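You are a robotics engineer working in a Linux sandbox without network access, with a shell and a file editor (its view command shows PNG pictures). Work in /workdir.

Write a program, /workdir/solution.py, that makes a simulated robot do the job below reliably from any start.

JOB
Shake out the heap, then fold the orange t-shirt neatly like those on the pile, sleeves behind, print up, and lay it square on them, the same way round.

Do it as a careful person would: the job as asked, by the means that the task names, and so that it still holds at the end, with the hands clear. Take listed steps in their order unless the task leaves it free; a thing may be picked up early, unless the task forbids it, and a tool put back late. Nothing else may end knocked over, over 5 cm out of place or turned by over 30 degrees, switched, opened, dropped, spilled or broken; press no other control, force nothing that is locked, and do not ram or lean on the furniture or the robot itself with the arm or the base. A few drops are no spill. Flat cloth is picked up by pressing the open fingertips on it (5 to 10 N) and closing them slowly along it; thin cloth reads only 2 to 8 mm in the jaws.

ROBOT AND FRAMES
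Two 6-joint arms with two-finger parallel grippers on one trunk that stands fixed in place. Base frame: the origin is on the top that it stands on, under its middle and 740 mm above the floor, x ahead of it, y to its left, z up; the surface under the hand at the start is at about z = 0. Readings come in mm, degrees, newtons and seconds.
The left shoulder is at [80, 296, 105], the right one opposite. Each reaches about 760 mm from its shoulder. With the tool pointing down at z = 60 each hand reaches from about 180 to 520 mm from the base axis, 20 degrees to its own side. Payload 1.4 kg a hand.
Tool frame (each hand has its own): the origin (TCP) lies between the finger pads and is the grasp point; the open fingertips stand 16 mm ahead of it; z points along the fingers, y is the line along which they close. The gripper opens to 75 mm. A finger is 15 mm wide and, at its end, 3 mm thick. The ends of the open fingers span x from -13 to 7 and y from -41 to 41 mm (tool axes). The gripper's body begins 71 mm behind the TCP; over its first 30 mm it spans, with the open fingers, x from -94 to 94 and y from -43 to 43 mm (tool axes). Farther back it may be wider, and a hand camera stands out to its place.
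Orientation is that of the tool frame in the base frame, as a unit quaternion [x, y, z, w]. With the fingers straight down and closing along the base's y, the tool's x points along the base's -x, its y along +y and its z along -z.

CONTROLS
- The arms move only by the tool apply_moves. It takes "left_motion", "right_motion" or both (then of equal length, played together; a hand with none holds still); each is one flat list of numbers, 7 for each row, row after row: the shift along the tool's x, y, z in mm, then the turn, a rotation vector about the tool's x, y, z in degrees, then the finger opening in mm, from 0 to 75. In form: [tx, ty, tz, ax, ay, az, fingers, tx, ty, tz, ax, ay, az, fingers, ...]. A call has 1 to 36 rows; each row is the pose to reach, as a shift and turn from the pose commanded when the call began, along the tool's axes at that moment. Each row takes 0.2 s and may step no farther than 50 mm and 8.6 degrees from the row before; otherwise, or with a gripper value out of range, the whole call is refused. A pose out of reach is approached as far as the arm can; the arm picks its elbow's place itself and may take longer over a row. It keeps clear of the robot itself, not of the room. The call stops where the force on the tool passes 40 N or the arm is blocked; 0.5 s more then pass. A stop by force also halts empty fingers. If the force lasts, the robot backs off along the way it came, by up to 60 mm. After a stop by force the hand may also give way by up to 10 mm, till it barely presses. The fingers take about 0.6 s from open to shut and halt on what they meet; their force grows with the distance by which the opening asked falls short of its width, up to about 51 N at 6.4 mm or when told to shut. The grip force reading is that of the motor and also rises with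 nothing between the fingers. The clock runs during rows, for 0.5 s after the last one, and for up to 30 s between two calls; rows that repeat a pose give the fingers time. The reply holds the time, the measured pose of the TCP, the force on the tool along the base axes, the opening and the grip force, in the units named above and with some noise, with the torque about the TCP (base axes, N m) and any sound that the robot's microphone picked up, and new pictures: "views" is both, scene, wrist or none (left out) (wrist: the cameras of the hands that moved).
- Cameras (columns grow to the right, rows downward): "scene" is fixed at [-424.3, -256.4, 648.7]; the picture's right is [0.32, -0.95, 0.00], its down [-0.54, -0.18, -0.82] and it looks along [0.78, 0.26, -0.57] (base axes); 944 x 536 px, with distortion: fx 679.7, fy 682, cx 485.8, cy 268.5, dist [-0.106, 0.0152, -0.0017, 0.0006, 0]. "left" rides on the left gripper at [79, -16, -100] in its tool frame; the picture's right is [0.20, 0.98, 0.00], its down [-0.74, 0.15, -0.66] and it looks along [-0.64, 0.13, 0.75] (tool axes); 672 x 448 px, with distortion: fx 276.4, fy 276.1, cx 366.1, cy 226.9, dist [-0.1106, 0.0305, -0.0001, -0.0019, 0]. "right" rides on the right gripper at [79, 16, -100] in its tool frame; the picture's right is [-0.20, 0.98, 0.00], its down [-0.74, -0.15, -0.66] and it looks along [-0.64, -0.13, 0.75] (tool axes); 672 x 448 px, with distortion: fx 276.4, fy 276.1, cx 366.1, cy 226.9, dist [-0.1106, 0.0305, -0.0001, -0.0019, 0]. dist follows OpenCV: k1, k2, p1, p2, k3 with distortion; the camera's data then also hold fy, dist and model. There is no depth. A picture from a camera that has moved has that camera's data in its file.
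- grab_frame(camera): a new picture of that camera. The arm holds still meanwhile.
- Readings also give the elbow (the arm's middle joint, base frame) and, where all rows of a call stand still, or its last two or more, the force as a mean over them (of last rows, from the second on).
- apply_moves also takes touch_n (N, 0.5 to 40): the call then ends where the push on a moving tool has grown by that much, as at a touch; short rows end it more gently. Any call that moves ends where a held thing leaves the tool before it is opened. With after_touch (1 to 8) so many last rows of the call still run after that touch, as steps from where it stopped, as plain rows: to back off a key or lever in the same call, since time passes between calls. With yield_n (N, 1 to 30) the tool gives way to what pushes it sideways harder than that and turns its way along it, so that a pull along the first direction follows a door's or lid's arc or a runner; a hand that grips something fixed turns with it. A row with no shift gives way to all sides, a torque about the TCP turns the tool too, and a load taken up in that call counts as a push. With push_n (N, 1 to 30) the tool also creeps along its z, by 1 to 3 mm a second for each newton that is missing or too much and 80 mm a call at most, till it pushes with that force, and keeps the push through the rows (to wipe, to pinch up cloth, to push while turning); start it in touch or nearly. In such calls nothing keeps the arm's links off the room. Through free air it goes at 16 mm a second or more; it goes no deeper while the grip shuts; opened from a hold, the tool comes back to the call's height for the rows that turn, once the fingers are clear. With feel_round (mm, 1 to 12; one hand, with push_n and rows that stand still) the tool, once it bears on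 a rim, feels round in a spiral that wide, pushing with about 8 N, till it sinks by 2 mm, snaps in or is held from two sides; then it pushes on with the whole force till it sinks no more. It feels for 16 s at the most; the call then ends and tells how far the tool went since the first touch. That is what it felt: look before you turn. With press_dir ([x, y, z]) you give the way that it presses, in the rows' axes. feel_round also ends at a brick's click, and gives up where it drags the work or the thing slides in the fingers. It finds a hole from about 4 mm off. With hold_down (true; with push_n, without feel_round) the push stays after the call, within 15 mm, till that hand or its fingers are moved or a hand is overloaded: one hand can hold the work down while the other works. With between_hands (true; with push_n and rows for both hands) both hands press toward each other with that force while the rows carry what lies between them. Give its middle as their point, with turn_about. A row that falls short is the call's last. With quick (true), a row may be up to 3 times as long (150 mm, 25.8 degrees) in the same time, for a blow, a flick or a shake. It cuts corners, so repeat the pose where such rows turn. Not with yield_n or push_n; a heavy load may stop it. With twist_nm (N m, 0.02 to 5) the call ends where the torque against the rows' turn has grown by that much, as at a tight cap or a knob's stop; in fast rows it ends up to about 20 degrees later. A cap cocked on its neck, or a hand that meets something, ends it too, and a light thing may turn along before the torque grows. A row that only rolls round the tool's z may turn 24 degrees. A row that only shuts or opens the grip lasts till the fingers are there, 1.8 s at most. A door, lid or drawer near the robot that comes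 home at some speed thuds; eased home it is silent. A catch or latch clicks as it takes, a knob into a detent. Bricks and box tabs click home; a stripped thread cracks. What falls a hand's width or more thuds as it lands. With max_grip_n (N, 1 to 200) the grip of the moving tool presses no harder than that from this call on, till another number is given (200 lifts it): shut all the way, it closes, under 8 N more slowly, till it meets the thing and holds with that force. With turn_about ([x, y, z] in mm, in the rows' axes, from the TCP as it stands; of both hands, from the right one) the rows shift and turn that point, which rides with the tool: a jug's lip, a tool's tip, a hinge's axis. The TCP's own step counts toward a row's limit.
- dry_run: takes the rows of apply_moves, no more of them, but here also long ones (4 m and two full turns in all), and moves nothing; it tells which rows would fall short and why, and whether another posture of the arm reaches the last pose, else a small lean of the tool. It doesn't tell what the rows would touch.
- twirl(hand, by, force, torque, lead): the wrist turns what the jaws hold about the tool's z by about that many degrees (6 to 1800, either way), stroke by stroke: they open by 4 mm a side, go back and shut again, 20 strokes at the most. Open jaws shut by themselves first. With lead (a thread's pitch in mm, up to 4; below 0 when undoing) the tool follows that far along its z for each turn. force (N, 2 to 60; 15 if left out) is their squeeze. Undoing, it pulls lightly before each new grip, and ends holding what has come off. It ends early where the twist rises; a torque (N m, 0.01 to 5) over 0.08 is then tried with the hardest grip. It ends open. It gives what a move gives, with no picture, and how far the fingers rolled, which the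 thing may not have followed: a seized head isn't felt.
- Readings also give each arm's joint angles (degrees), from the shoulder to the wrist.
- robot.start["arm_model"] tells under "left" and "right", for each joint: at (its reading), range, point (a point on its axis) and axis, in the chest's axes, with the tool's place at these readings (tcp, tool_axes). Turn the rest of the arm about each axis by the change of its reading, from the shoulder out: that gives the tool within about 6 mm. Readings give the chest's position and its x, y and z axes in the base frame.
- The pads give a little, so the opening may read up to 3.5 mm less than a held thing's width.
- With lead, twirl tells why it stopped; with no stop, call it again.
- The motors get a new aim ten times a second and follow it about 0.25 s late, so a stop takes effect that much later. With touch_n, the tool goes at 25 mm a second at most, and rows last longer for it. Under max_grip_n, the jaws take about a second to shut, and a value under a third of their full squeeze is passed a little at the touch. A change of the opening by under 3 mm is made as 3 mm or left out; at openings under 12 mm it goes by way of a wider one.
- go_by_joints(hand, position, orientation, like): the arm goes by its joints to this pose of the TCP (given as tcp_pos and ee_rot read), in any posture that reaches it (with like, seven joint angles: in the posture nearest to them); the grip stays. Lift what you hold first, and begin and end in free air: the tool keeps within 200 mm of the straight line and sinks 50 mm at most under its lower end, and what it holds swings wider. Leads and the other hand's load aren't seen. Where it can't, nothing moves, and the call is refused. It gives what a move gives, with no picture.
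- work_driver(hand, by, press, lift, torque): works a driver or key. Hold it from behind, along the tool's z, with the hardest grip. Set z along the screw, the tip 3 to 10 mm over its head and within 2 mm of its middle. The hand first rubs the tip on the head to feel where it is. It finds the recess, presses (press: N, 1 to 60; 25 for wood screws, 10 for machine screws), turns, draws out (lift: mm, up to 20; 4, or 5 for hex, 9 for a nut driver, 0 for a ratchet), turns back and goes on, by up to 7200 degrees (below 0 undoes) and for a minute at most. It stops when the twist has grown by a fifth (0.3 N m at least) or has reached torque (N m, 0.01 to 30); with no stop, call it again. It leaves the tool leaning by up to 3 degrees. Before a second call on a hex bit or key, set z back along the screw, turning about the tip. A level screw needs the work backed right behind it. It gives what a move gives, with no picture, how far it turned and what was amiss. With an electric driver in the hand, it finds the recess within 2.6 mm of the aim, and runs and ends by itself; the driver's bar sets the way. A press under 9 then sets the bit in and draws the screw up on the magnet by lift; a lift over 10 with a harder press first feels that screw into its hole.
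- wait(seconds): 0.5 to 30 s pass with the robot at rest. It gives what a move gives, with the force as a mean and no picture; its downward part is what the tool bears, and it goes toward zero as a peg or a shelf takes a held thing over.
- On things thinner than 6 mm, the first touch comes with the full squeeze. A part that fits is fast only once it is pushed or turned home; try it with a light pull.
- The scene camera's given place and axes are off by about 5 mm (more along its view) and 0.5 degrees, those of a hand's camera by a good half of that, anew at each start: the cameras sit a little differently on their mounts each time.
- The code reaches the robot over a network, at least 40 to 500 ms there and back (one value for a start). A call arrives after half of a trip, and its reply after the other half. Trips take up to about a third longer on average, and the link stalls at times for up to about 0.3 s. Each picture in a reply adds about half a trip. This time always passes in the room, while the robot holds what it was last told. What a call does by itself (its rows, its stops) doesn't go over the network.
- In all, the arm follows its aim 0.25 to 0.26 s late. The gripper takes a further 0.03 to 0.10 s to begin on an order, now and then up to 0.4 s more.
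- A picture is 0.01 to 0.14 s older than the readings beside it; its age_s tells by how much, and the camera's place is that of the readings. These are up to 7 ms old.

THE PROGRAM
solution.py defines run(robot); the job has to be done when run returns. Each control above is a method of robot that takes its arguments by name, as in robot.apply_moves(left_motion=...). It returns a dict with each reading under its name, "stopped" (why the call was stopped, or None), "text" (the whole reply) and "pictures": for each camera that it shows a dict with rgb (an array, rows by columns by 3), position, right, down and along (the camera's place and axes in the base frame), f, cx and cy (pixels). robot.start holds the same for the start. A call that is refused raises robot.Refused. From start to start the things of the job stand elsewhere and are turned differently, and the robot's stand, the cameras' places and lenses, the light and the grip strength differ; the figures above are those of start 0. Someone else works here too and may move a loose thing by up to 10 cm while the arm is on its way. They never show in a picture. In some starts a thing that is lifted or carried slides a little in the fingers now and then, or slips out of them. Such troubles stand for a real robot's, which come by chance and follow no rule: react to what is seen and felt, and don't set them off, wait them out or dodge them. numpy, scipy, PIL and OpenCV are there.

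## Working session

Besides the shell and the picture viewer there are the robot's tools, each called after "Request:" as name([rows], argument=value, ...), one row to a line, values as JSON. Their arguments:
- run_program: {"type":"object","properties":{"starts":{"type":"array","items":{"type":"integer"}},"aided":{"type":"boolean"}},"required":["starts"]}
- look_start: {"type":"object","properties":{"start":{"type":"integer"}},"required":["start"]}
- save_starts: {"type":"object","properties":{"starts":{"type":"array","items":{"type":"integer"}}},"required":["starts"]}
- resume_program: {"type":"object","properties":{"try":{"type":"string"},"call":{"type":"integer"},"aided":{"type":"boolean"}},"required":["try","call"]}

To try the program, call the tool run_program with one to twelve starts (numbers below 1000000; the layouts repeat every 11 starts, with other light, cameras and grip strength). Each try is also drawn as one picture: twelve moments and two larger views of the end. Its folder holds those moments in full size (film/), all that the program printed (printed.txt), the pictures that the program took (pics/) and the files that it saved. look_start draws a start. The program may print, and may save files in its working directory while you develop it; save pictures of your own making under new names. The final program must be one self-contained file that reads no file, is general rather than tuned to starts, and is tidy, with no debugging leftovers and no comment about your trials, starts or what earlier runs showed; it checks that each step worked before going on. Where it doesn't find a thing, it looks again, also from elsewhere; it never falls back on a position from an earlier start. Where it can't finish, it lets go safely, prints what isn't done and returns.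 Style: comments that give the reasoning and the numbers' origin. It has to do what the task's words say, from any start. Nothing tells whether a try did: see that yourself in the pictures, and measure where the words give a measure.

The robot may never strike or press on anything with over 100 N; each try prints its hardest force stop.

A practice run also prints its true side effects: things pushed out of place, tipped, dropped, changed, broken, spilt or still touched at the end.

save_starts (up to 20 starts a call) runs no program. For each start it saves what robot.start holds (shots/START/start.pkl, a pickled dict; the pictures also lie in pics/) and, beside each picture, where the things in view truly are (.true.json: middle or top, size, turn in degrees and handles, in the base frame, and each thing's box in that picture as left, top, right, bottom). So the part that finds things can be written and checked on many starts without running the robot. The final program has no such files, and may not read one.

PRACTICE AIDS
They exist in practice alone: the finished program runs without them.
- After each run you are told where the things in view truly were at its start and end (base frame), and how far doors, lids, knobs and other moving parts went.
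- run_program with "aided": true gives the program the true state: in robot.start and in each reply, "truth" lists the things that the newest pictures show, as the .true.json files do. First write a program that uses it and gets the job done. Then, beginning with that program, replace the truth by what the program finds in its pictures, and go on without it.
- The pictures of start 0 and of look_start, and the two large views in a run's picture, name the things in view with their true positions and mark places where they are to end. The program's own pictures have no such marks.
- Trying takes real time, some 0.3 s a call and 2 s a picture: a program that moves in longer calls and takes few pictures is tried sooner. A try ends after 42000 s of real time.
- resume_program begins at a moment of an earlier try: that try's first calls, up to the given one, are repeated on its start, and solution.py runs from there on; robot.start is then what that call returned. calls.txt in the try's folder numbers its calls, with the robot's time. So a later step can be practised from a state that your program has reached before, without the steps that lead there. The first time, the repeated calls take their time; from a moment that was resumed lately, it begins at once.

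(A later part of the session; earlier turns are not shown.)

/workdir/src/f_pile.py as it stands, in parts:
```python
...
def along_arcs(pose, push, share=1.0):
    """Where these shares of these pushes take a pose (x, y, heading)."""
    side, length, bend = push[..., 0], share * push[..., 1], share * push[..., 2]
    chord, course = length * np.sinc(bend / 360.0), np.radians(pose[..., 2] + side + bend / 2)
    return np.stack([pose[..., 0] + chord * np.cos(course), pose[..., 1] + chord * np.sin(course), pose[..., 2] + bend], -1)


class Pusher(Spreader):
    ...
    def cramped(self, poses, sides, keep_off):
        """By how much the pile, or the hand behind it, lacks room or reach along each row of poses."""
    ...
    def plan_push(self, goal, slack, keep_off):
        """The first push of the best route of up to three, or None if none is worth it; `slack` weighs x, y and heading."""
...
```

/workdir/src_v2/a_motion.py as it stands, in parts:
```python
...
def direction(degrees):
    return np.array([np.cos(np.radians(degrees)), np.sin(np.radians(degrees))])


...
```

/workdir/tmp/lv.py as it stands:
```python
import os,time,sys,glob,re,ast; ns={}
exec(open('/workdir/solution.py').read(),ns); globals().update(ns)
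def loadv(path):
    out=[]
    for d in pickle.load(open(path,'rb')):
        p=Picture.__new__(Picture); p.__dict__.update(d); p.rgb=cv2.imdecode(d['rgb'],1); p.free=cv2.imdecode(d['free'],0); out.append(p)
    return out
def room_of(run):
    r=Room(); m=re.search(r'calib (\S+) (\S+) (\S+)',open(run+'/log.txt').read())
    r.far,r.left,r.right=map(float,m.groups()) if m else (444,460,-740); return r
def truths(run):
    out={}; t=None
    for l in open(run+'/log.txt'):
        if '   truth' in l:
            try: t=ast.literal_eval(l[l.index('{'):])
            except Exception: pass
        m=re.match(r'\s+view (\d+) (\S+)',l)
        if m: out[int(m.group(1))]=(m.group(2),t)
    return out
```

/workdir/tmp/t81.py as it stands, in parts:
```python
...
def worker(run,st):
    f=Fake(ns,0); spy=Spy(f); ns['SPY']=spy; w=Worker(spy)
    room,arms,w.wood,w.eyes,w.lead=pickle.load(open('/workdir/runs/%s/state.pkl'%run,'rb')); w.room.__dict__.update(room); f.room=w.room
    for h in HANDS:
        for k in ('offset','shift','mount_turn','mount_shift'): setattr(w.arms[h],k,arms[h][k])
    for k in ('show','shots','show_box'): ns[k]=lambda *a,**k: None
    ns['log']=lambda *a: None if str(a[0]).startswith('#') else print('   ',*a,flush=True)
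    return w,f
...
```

View /workdir/tmp/m1.jpg

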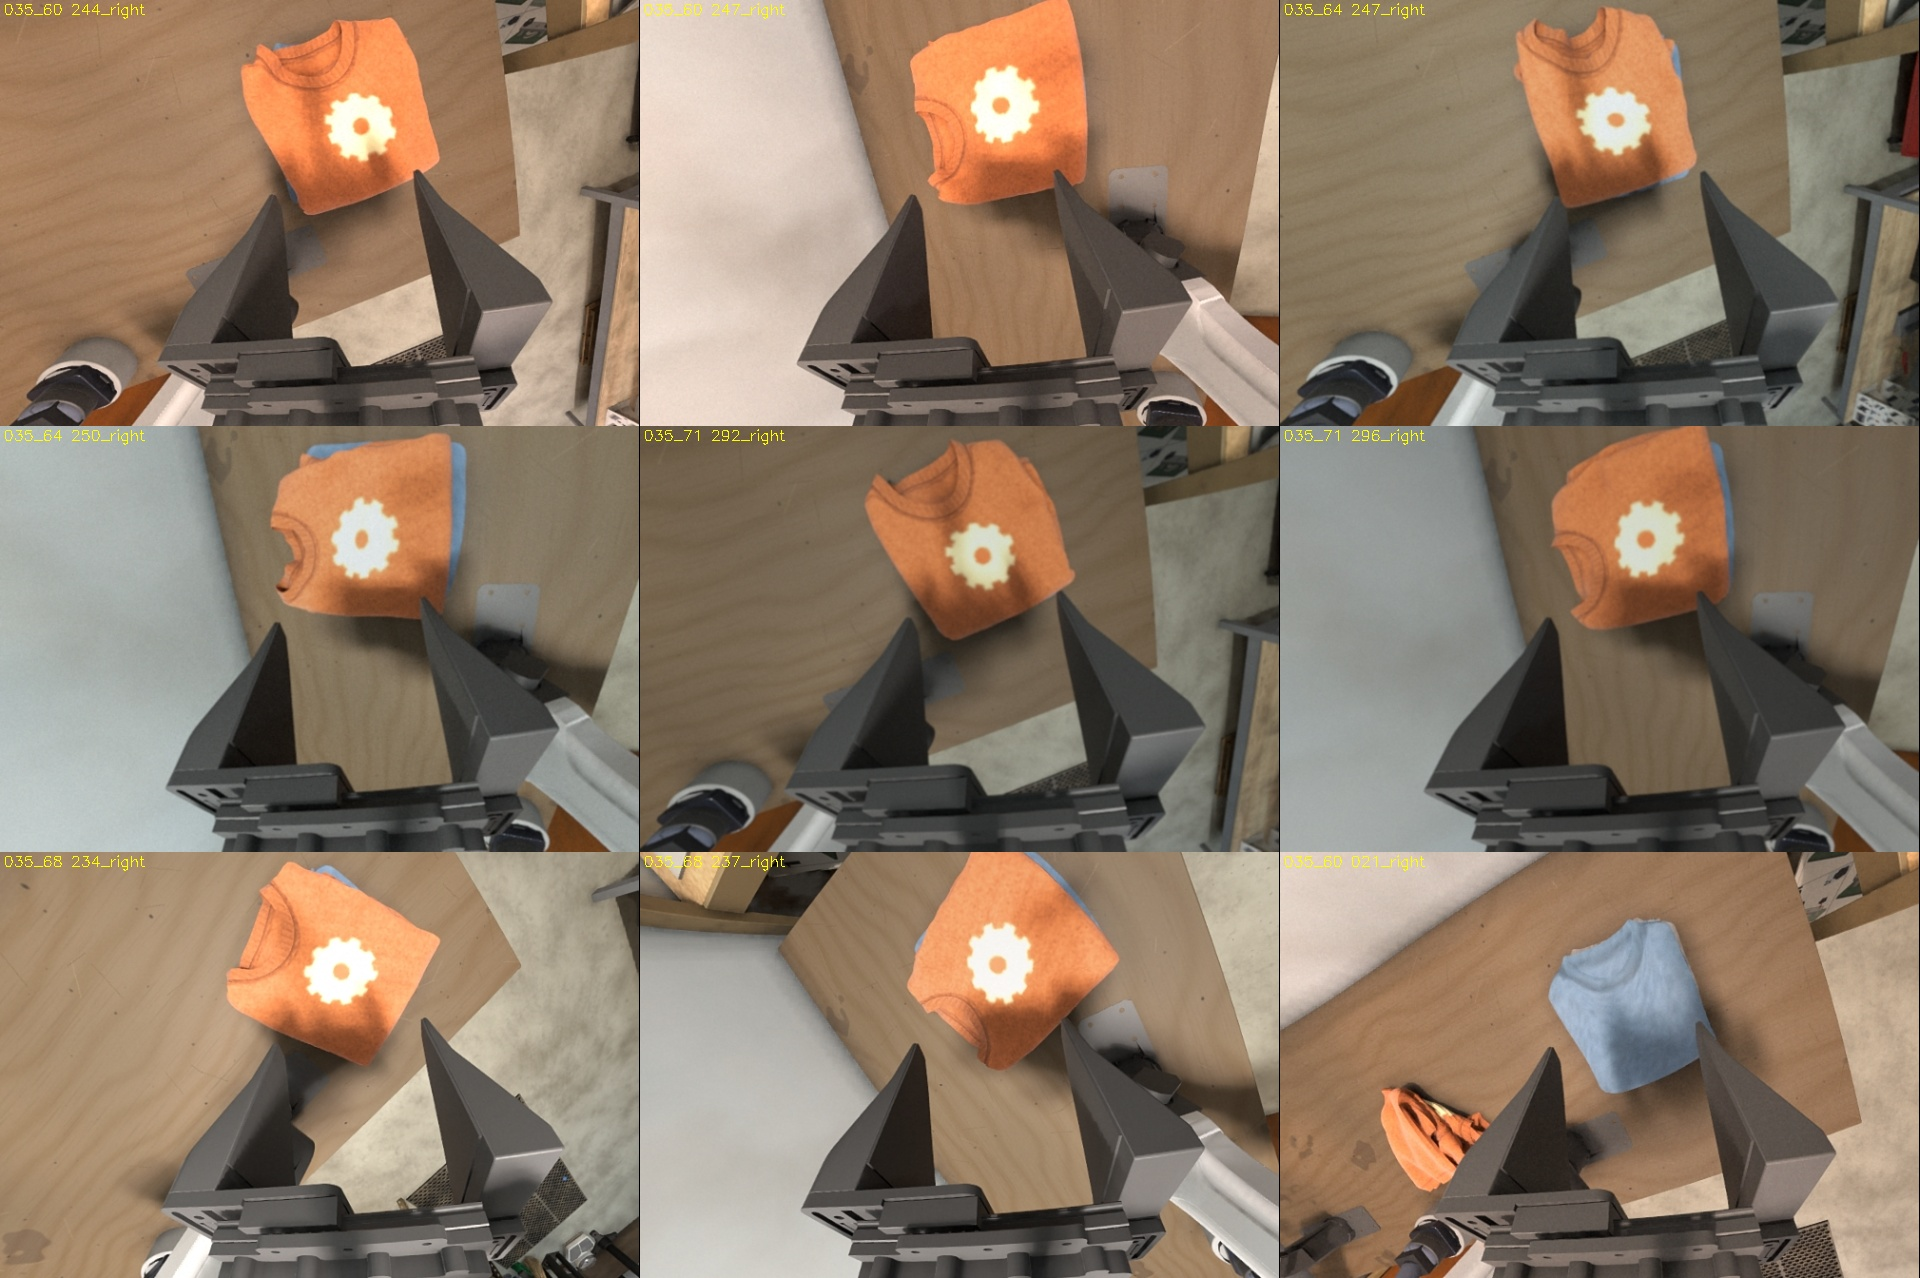

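```bash
cd /workdir/tmp; cat > t87.py <<'E'
from t81 import *
w,f=worker('035_start63',63)
print(w.arms['right'].limits)
w.half=np.array([180.5,165.7])/2+[6,3]; w.pile=np.array([278.6,-520.9,-1.7])
keep=np.array([230.2,107])+np.array([[-1,-1],[-1,1],[1,1],[1,-1]])*90@[direction(33),direction(123)]
o=w.push_postures
def pp(pose,push):
    r=o(pose,push); print(pose,push,round(min(r[0],1e6)),r[1]); return r
w.push_postures=pp
print(w.cramped(along_arcs(w.pile[None,None],np.array([[[90,325,0.]]]),np.linspace(0,1,7)),np.array([90.]),keep))
t=time.time(); print(w.plan_push(np.array([278,-200,0.]),np.array([12,22,9]),keep), time.time()-t)
E
python3 t87.py | awk 'NR<40 || NR>140'
```

```text
[[-146.  171.]
 [ -86.  116.]
 [  25.  173.]
 [ -86.   86.]
 [   4.  176.]
 [-116.  116.]]
[0.3]
[ 278.6 -520.9   -1.7] [ 90. 325.   0.] 307 right
[ 278.6 -520.9   -1.7] [ 90. 295.   0.] 307 right
[ 278.6 -520.9   -1.7] [ 90.  325.   11.3] 307 right
[ 278.6 -520.9   -1.7] [ 90. 250.   0.] 307 right
[ 278.6 -520.9   -1.7] [90.  85.   7.1] 307 right
[ 278.6 -520.9   -1.7] [90.  40.  -3.3] 307 right
[ 278.6 -520.9   -1.7] [90.  40.   6.6] 307 right
[ 278.6 -520.9   -1.7] [ 90. 100.   0.] 307 right
[ 278.6 -520.9   -1.7] [ 90. 205.   0.] 307 right
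[ 278.6 -520.9   -1.7] [ 90. 115.   0.] 307 right
[ 278.6 -520.9   -1.7] [ 90. 160.   0.] 307 right
[ 278.6 -520.9   -1.7] [ 90. 355.   0.] 307 right
[ 278.6 -520.9   -1.7] [ 90. 385.   0.] 307 right
[ 278.6 -520.9   -1.7] [ 90.  115.    9.5] 307 right
[ 278.6 -520.9   -1.7] [ 90.  325.   22.7] 307 right
[ 278.6 -520.9   -1.7] [90.  25.  -6.2] 307 right
[ 278.6 -520.9   -1.7] [90.  70.  -5.8] 307 right
[ 278.6 -520.9   -1.7] [ 90.  220.   11.3] 307 right
[ 278.6 -520.9   -1.7] [ 90.  295.   11.3] 307 right
[ 278.6 -520.9   -1.7] [ 90.  115.   -9.5] 307 right
[ 278.6 -520.9   -1.7] [90.  70.  17.4] 307 right
[ 278.6 -520.9   -1.7] [ 90.  160.   11.3] 307 right
[ 278.6 -520.9   -1.7] [ 90.  355.   11.3] 307 right
[ 278.6 -520.9   -1.7] [ 90.  205.   11.3] 307 right
[ 278.6 -520.9   -1.7] [ 90.  115.   19.1] 307 right
[ 278.6 -520.9   -1.7] [ 90.  385.   11.3] 307 right
[ 278.6 -520.9   -1.7] [ 90.  205.   22.7] 307 right
[ 278.6 -520.9   -1.7] [ 90.  265.   22.7] 307 right
[ 278.6 -520.9   -1.7] [ 90.  250.   22.7] 307 right
[ 278.6 -520.9   -1.7] [ 90.  235.  -11.3] 307 right
[ 278.6 -520.9   -1.7] [ 90.  145.  -11.3] 307 right
[ 278.6 -520.9   -1.7] [ 90.   70.  -17.4] 307 right
```

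```bash
cd /workdir; ls; wc -l src/*; cp -r src src_v3; cat dev/mk.sh; cat src/a_motion.py
```

```text
__pycache__
dev
pics
runs
shots
solution.py
src
src_v1
src_v2
start0
tmp
   326 src/a_motion.py
   211 src/b_vision.py
   183 src/c_look.py
   382 src/d_hands.py
   249 src/e_spread.py
   167 src/f_pile.py
   180 src/g_fold.py
   130 src/h_job.py
  1828 total
#!/bin/bash
# mk.sh experiment-file | final
cd /workdir
if [ "$1" = final ]; then cat src/[a-z]_*.py | grep -v '#D$' > solution.py
else ( echo 'import os; os.environ["OPENBLAS_NUM_THREADS"]="1"; os.environ["OMP_NUM_THREADS"]="1"'; cat src/[a-z]_*.py dev/harness.py $@ ) > solution.py; fi
python3 -m py_compile solution.py && wc -l solution.py
import itertools

import cv2
import numpy as np
from scipy import ndimage
from scipy.spatial.transform import Rotation

HANDS = ("left", "right")
OTHER = {"left": "right", "right": "left"}
SIDE = {"left": 1.0, "right": -1.0}          # sign of the arm's y
JOINTS = [0, 1, 3, 4, 5, 6]                  # the third of the seven readings is a dummy
TIP = np.array([-3.0, 0.0, 16.0])            # middle of the fingertips' ends, tool frame
OPEN = 75.0
ROW_MM, ROW_DEG = 48.0, 8.3                  # just inside a row's limits of 50 mm and 8.6 degrees


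class Trouble(Exception):
    """A step did not work; the message says what was seen or felt."""


class Missed(Trouble):
    """A pinch took no cloth, and everything lies as it did."""


# ---------------------------------------------------------------- geometry

def unit(v):
    v = np.asarray(v, float)
    return v / (np.linalg.norm(v, axis=-1, keepdims=True) + 1e-12)


def heading(v):
    return float(np.degrees(np.arctan2(v[1], v[0])))


def direction(degrees):
    return np.array([np.cos(np.radians(degrees)), np.sin(np.radians(degrees))])


def wrap(degrees):
    return (degrees + 180.0) % 360.0 - 180.0


def turn(rotvec_degrees):
    return Rotation.from_rotvec(np.radians(rotvec_degrees)).as_matrix()


def turn_between(a, b):
    """Rotation vector (degrees, in a's axes) that takes orientation a to b."""
    return np.degrees(Rotation.from_matrix(a.T @ b).as_rotvec())


def tool(yaw, lean=0.0):
    """Fingers down, closing square to the heading `yaw` and leaning to point that way."""
    return turn([0, 0, yaw]) @ turn([0, 180.0 - lean, 0])


def tilted(out, tilt):
    """Fingers down and closing along `out`, with the gripper's body leaning that way."""
    return turn(tilt * np.cross([0, 0, 1], xyz(out, 0))) @ tool(heading(out) - 90)


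def xyz(xy, z):
    return np.array([xy[0], xy[1], z], float)


# ---------------------------------------------------------------- one arm

class Room:
    """The bounds of the free space over the table, and the robot's fixed parts as balls."""

    def __init__(self):
        self.far, self.left, self.right = 435.0, 440.0, -420.0      # cautious, until measured
        mast = [[0, 0, 30, 55], [0, 0, 90, 40], [-25, 0, 170, 30], [-50, 0, 250, 30]]
        # Shoulders and foot plates, with the 30 mm that the robot itself keeps from them.
        bases = [[60, side * y, z, r] for side in (1, -1) for y, z, r in ((300, 97, 78), (228, 0, 72), (372, 0, 72))]
        self.fixed = np.array(mast + bases, float)
        self.caution = 0.0              # more clearance, for a move that is tried again


class Arm:
    """Kinematics of one arm, both as the motors read it and as it truly stands."""

    # Balls that cover the hand, tool frame: x, y, z, radius (from the gripper's stated spans).
    HAND = np.array([[-45, 0, -160, 38], [-45, 0, -115, 40], [-70, 32, -72, 24], [-70, -32, -72, 24],
                     [-15, 25, -62, 26], [-15, -25, -62, 26], [30, 0, -110, 16], [85, 0, -105, 16],
                     [-3, 22, -14, 20], [-3, -22, -14, 20]], float)

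    def __init__(self, name, start, room):
        model, chest = start["arm_model"][name], np.array(start["chest position"])
        self.name, self.room = name, room
        self.zero = np.array(model["at"])[JOINTS]
        self.limits = np.array(model["range"])[JOINTS] + [2.0, -2.0]
        self.limits[2, 0] = 25.0            # the arm is straight at 12 degrees, and rows can't be followed near there
        axes = unit(np.array(model["axis"])[JOINTS])
        self.cross = np.cross(np.eye(3), axes[:, None])
        self.axes, self.points = axes, np.array(model["point"])[JOINTS] + chest
        self.base = self.points[0, :2]
        self.tcp = np.array(model["tcp"]) + chest
        self.axes0 = Rotation.from_matrix(np.array(model["tool_axes"]).T).as_matrix()
        _, shoulder, elbow, wrist, motor, _ = self.points
        ahead = axes[4] * np.sign((motor - wrist) @ axes[4])
        hump = 55 * unit(np.cross(wrist - elbow, axes[2]))     # the forearm starts off the elbow's axis
        balls = [(1, shoulder + f * (elbow - shoulder), 40) for f in (0.25, 0.5, 0.75, 1.0)]
        balls += [(2, elbow + f * (wrist - elbow) + (1 - f) * hump, 40) for f in (0, 0.25, 0.5, 0.75, 1)]
        balls += [(3, motor + 25 * ahead, 42)]
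        balls += [(5, self.tcp + self.axes0 @ b[:3], b[3]) for b in self.HAND]
        self.link, self.centres, self.radii = (np.array(v) for v in zip(*balls))
        # What the calibration finds: joint offsets, a shift, and how the camera sits on its mount.
        self.offset, self.shift = np.zeros(6), np.zeros(3)
        self.mount_turn, self.mount_shift = np.zeros(3), np.zeros(3)
        lens = start["pictures"][name]
        place, axes_now = np.array(start[name + "_tcp_pos"]), Rotation.from_quat(start[name + "_ee_rot"]).as_matrix()
        self.lens_at = axes_now.T @ (lens["position"] - place)
        self.lens_axes = axes_now.T @ np.stack([lens["right"], lens["down"], lens["along"]], 1)
        self.q, self.grip = self.zero.copy(), OPEN         # as commanded
        self.commanded = (place, axes_now)

    def links(self, q):
        """Each link's turn and shift away from the start posture, for rows of joint readings."""
        angle = np.radians(np.atleast_2d(q) - self.zero)[..., None, None]
        own = np.eye(3) + np.sin(angle) * self.cross + (1 - np.cos(angle)) * (self.cross @ self.cross)
        slip = self.points - (own @ self.points[..., None])[..., 0]
        turns, shifts = [own[:, 0]], [slip[:, 0]]
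        for i in range(1, 6):
            shifts.append(shifts[-1] + (turns[-1] @ slip[:, i, :, None])[..., 0])
            turns.append(turns[-1] @ own[:, i])
        return np.stack(turns, 1), np.stack(shifts, 1)

    def read_pose(self, q, shift=0.0):
        """TCP, tool axes and the balls' centres, where the robot believes them to be."""
        turns, shifts = self.links(q)
        shifts = shifts + shift
        balls = (turns[:, self.link] @ self.centres[..., None])[..., 0] + shifts[:, self.link]
        return turns[:, 5] @ self.tcp + shifts[:, 5], turns[:, 5] @ self.axes0, balls

    def true_pose(self, q):
        return self.read_pose(q + self.offset, self.shift)

    def tip(self, q=None):
        tcp, axes, _ = self.true_pose(self.q if q is None else q)
        return tcp[0] + axes[0] @ TIP

    def orientation(self, q=None):
        return self.true_pose(self.q if q is None else q)[1][0]

    def lens(self, tcp, axes):
        return tcp + axes @ (self.lens_at + self.mount_shift), axes @ turn(self.mount_turn) @ self.lens_axes

    def balls(self, q=None):
        return np.c_[self.true_pose(self.q if q is None else q)[2][0], self.radii]

    def crowding(self, q, balls, read, others):
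        """By how many mm (or degrees) each clearance is missed.

        The room meets the true `balls`; the robot guards itself by those it has `read`, and `others`."""
        room, r, n = self.room, self.radii, len(balls)
        hand, hand_r = read[:, -len(self.HAND):], self.HAND[:, 3]
        # The elbow swings out behind the table, where the walls have door frames and ledges: more room there.
        aside = r + np.where(self.link < 3, 45, 15) + 0.6 * np.maximum(-80 - balls[..., 0], 0)
        gaps = [room.far - 12 - r - balls[..., 0], room.left - aside - balls[..., 1],
                balls[..., 1] - aside - room.right, (balls[..., 2] - r - 4)[:, :-2],
                6 * (q - self.limits[:, 0]) - room.caution, 6 * (self.limits[:, 1] - q) - room.caution]
        # Where the wrist's centre comes over the arm's base, the first joint would have to whirl round.
        ahead = ((hand[:, 0, :2] - self.base) * direction(-SIDE[self.name] * q[:, 0]).T).sum(1, keepdims=True)
        gaps.append(2 * (ahead - 30) - room.caution)
        # The margins are those at which dry_run stops objecting, plus a few millimetres.
        for mine, mine_r, theirs, their_r, margin in (
                (read[:, 4:], r[4:], others, r, 31),
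                (hand, hand_r, room.fixed[None, :, :3], room.fixed[:, 3], 14),
                (hand, hand_r, read[:, :4], r[:4], 22)):
            apart = np.linalg.norm(mine[:, :, None] - theirs[:, None], axis=-1)
            gaps.append((apart - mine_r[:, None] - their_r - margin - room.caution).min(2).reshape(n, -1))
        return np.maximum(-np.hstack(gaps), 0)


def reach(tip, axes, firm=(0.6, 0.2, 0.4), exact=3.0):
    """Task: the fingertips at `tip`. The orientation gives way, most easily about the closing line."""
    def task(tcp, now):
        return np.hstack([exact * (tcp + now @ TIP - tip), turn_between(axes, now) * firm])
    return task


# ---------------------------------------------------------------- both arms

class Mover:
    """Plans paths in joint space and plays them as rows."""

    def __init__(self, robot):
        self.robot, self.reply, self.room = robot, robot.start, Room()
        self.arms = {h: Arm(h, robot.start, self.room) for h in HANDS}
        self.adrift = set(HANDS)        # the hands whose commanded pose is in doubt
        self.unplayed = ()              # the steps that were left when a move last stopped short
        self.anchor()

    def joints(self, h):
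        return np.array(self.reply[h + "_joint angles"])[JOINTS]

    def take_reading(self, h):
        self.arms[h].q = self.joints(h)
        self.arms[h].commanded = (np.array(self.reply[h + "_tcp_pos"]), Rotation.from_quat(self.reply[h + "_ee_rot"]).as_matrix())

    def anchor(self):
        """Rows count from the commanded pose, which can't be read: where it is in doubt, command the present one."""
        for h in sorted(self.adrift):
            self.take_reading(h)
            try:
                self.reply = self.robot.go_by_joints(hand=h, position=list(self.reply[h + "_tcp_pos"]),
                                                     orientation=list(self.reply[h + "_ee_rot"]),
                                                     like=list(self.reply[h + "_joint angles"]))
                self.adrift.remove(h)
            except self.robot.Refused:
                pass            # the measured pose is then the best guess, good to some millimetres

    def solve(self, tasks, near, steps=40):
        """Postures near `near` that best meet each hand's task(tcp, axes) = 0 and keep their clearances.

        A hand without a task stays as it is. Returns the postures and the cost that remains."""
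        hands, n = list(tasks), 6 * len(tasks)
        probe = np.vstack([np.zeros(n), 0.02 * np.eye(n)])
        still = {h: self.arms[h].read_pose(near[h])[2] for h in HANDS if h not in tasks}
        q, best, damping = np.concatenate([near[h] for h in hands]), None, 0.02
        for _ in range(steps):
            tried = dict(zip(hands, np.split(q + probe, len(hands), 1)))
            poses = {h: self.arms[h].true_pose(tried[h]) for h in hands}
            read = {**still, **{h: self.arms[h].read_pose(tried[h])[2] for h in hands}}
            miss = np.hstack([tasks[h](*poses[h][:2]) for h in hands]
                             + [3 * self.arms[h].crowding(tried[h], poses[h][2], read[h], read[OTHER[h]]) for h in hands])
            cost = miss[0] @ miss[0]
            if best is None or cost < best[1]:
                settled = best is not None and best[1] - cost < 1e-3 * cost + 0.01
                best, damping = (q, cost, miss), damping / 3
                if settled:
                    break
            else:
                damping = 6 * damping + 0.05
            slope = (best[2][1:] - best[2][0]) / 0.02
            step = np.linalg.solve(slope @ slope.T + damping * np.eye(n), -slope @ best[2][0])
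            q = best[0] + step * min(1.0, 25.0 / (np.abs(step).max() + 1e-9))
        return {**near, **dict(zip(hands, np.split(best[0], len(hands))))}, best[1]

    def postures(self, aims, near):
        """Postures for {hand: (tip, axes)}."""
        return self.solve({h: reach(*aim) for h, aim in aims.items()}, near)[0]

    def stretch_of(self, h, a, b):
        """The share of one row's limit that the step between two postures takes."""
        tcp, axes, _ = self.arms[h].read_pose(np.array([a, b]))
        return max(np.linalg.norm(tcp[1] - tcp[0]) / ROW_MM, np.linalg.norm(turn_between(*axes)) / ROW_DEG)

    def leg(self, a, b, hands, straight, pace, rows):
        """Postures, one a row, from a to b; the fingertips go straight, or as the joints take them."""
        def blend(f):
            return {h: a[h] + f * (b[h] - a[h]) for h in HANDS}

        quarters = [blend(f) for f in np.linspace(0, 1, 5)]
        length = max(sum(self.stretch_of(h, u[h], v[h]) for u, v in zip(quarters, quarters[1:])) for h in hands)
        n = max(rows, int(np.ceil(1.05 * length / pace)))
        path = [a]
        for k in range(1, n):
            f, guide, tasks = k / n, blend(k / n), {}
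            for h in hands:
                arm = self.arms[h]
                tip = (1 - f) * arm.tip(a[h]) + f * arm.tip(b[h]) if straight else arm.tip(guide[h])
                tasks[h] = reach(tip, arm.orientation(guide[h]), (0.5, 0.5, 0.5), 3.0 if straight else 0.3)
            path.append(self.solve(tasks, {h: path[-1][h] + (b[h] - a[h]) / n for h in HANDS}, 8)[0])
        return path[1:] + [b]

    def move(self, *steps, pace=1.0, **options):
        """Plays steps in one go. A step holds for each moving hand (tip, axes) or a joint posture.

        It may also hold "grip" (one opening, or one a hand), "rows" (at least so many) and "pace"
        (share of the greatest speed). Returns None, or why the robot stopped short."""
        hands = [h for h in HANDS if any(h in s or h in np.atleast_1d(s.get("hold", ())) for s in steps)]
        q = {h: self.arms[h].q for h in HANDS}
        grip = {h: self.arms[h].grip for h in HANDS}
        limit = 3.0 if options.get("quick") else 1.0
        rows, owners = [], []
        for index, step in enumerate(steps):
            aims = {h: step[h] for h in hands if isinstance(step.get(h), tuple)}
            given = {h: np.asarray(step[h], float) for h in hands if h in step and h not in aims}
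            if self.room.caution:
                aims.update({h: (self.arms[h].tip(given[h]), self.arms[h].orientation(given[h])) for h in given})
            goal = self.postures(aims, {**q, **given}) if aims else {**q, **given}
            path = self.leg(q, goal, hands, step.get("straight", not given), limit * step.get("pace", pace),
                            step.get("rows", 1))
            want = step.get("grip", {})
            want = {**grip, **(want if isinstance(want, dict) else dict.fromkeys(hands, want))}
            for k, there in enumerate(path, 1):
                parts = next(n for n in itertools.count(1) if all(
                    self.stretch_of(h, *pair) < limit for h in hands
                    for pair in itertools.pairwise(np.linspace(q[h], there[h], n + 1))))
                for part in range(1, parts + 1):
                    f = (k - 1 + part / parts) / len(path)
                    rows.append({h: (q[h] + part / parts * (there[h] - q[h]), grip[h] + f * (want[h] - grip[h]))
                                 for h in hands})
                q = there
            grip, owners = want, owners + [index] * (len(rows) - len(owners))
        for first in range(0, len(rows), 36):
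            why = self.play(rows[first:first + 36], options)
            if why:
                apart = [sum(np.linalg.norm(row[h][0] - self.arms[h].q) for h in hands) for row in rows[first:first + 36]]
                self.unplayed = steps[owners[first + np.argmin(apart)]:]
                return why
        return None

    def play(self, rows, options):
        motions, poses = {}, {}
        for h in rows[0]:
            place, axes = self.arms[h].commanded
            poses[h] = self.arms[h].read_pose(np.array([row[h][0] for row in rows]))
            table = np.c_[(poses[h][0] - place) @ axes, turn_between(axes, poses[h][1]), [row[h][1] for row in rows]]
            motions[h + "_motion"] = table.ravel().tolist()
        self.reply = self.robot.apply_moves(**motions, **options)
        why = self.reply["stopped"] or ("out of reach" if "out of reach" in self.reply["text"] else None)
        for h in rows[0]:
            arm = self.arms[h]
            arm.q, arm.grip = rows[-1][h]
            arm.commanded = (poses[h][0][-1], poses[h][1][-1])
            if why:
                # The command was cut off near where the hand stands; the next anchor makes that exact.
                self.take_reading(h)
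                self.adrift.add(h)
                if arm.grip > 0 or self.reply[h + "_opening"] > 15:
                    arm.grip = float(np.clip(self.reply[h + "_opening"], 0, OPEN))
        return why
```

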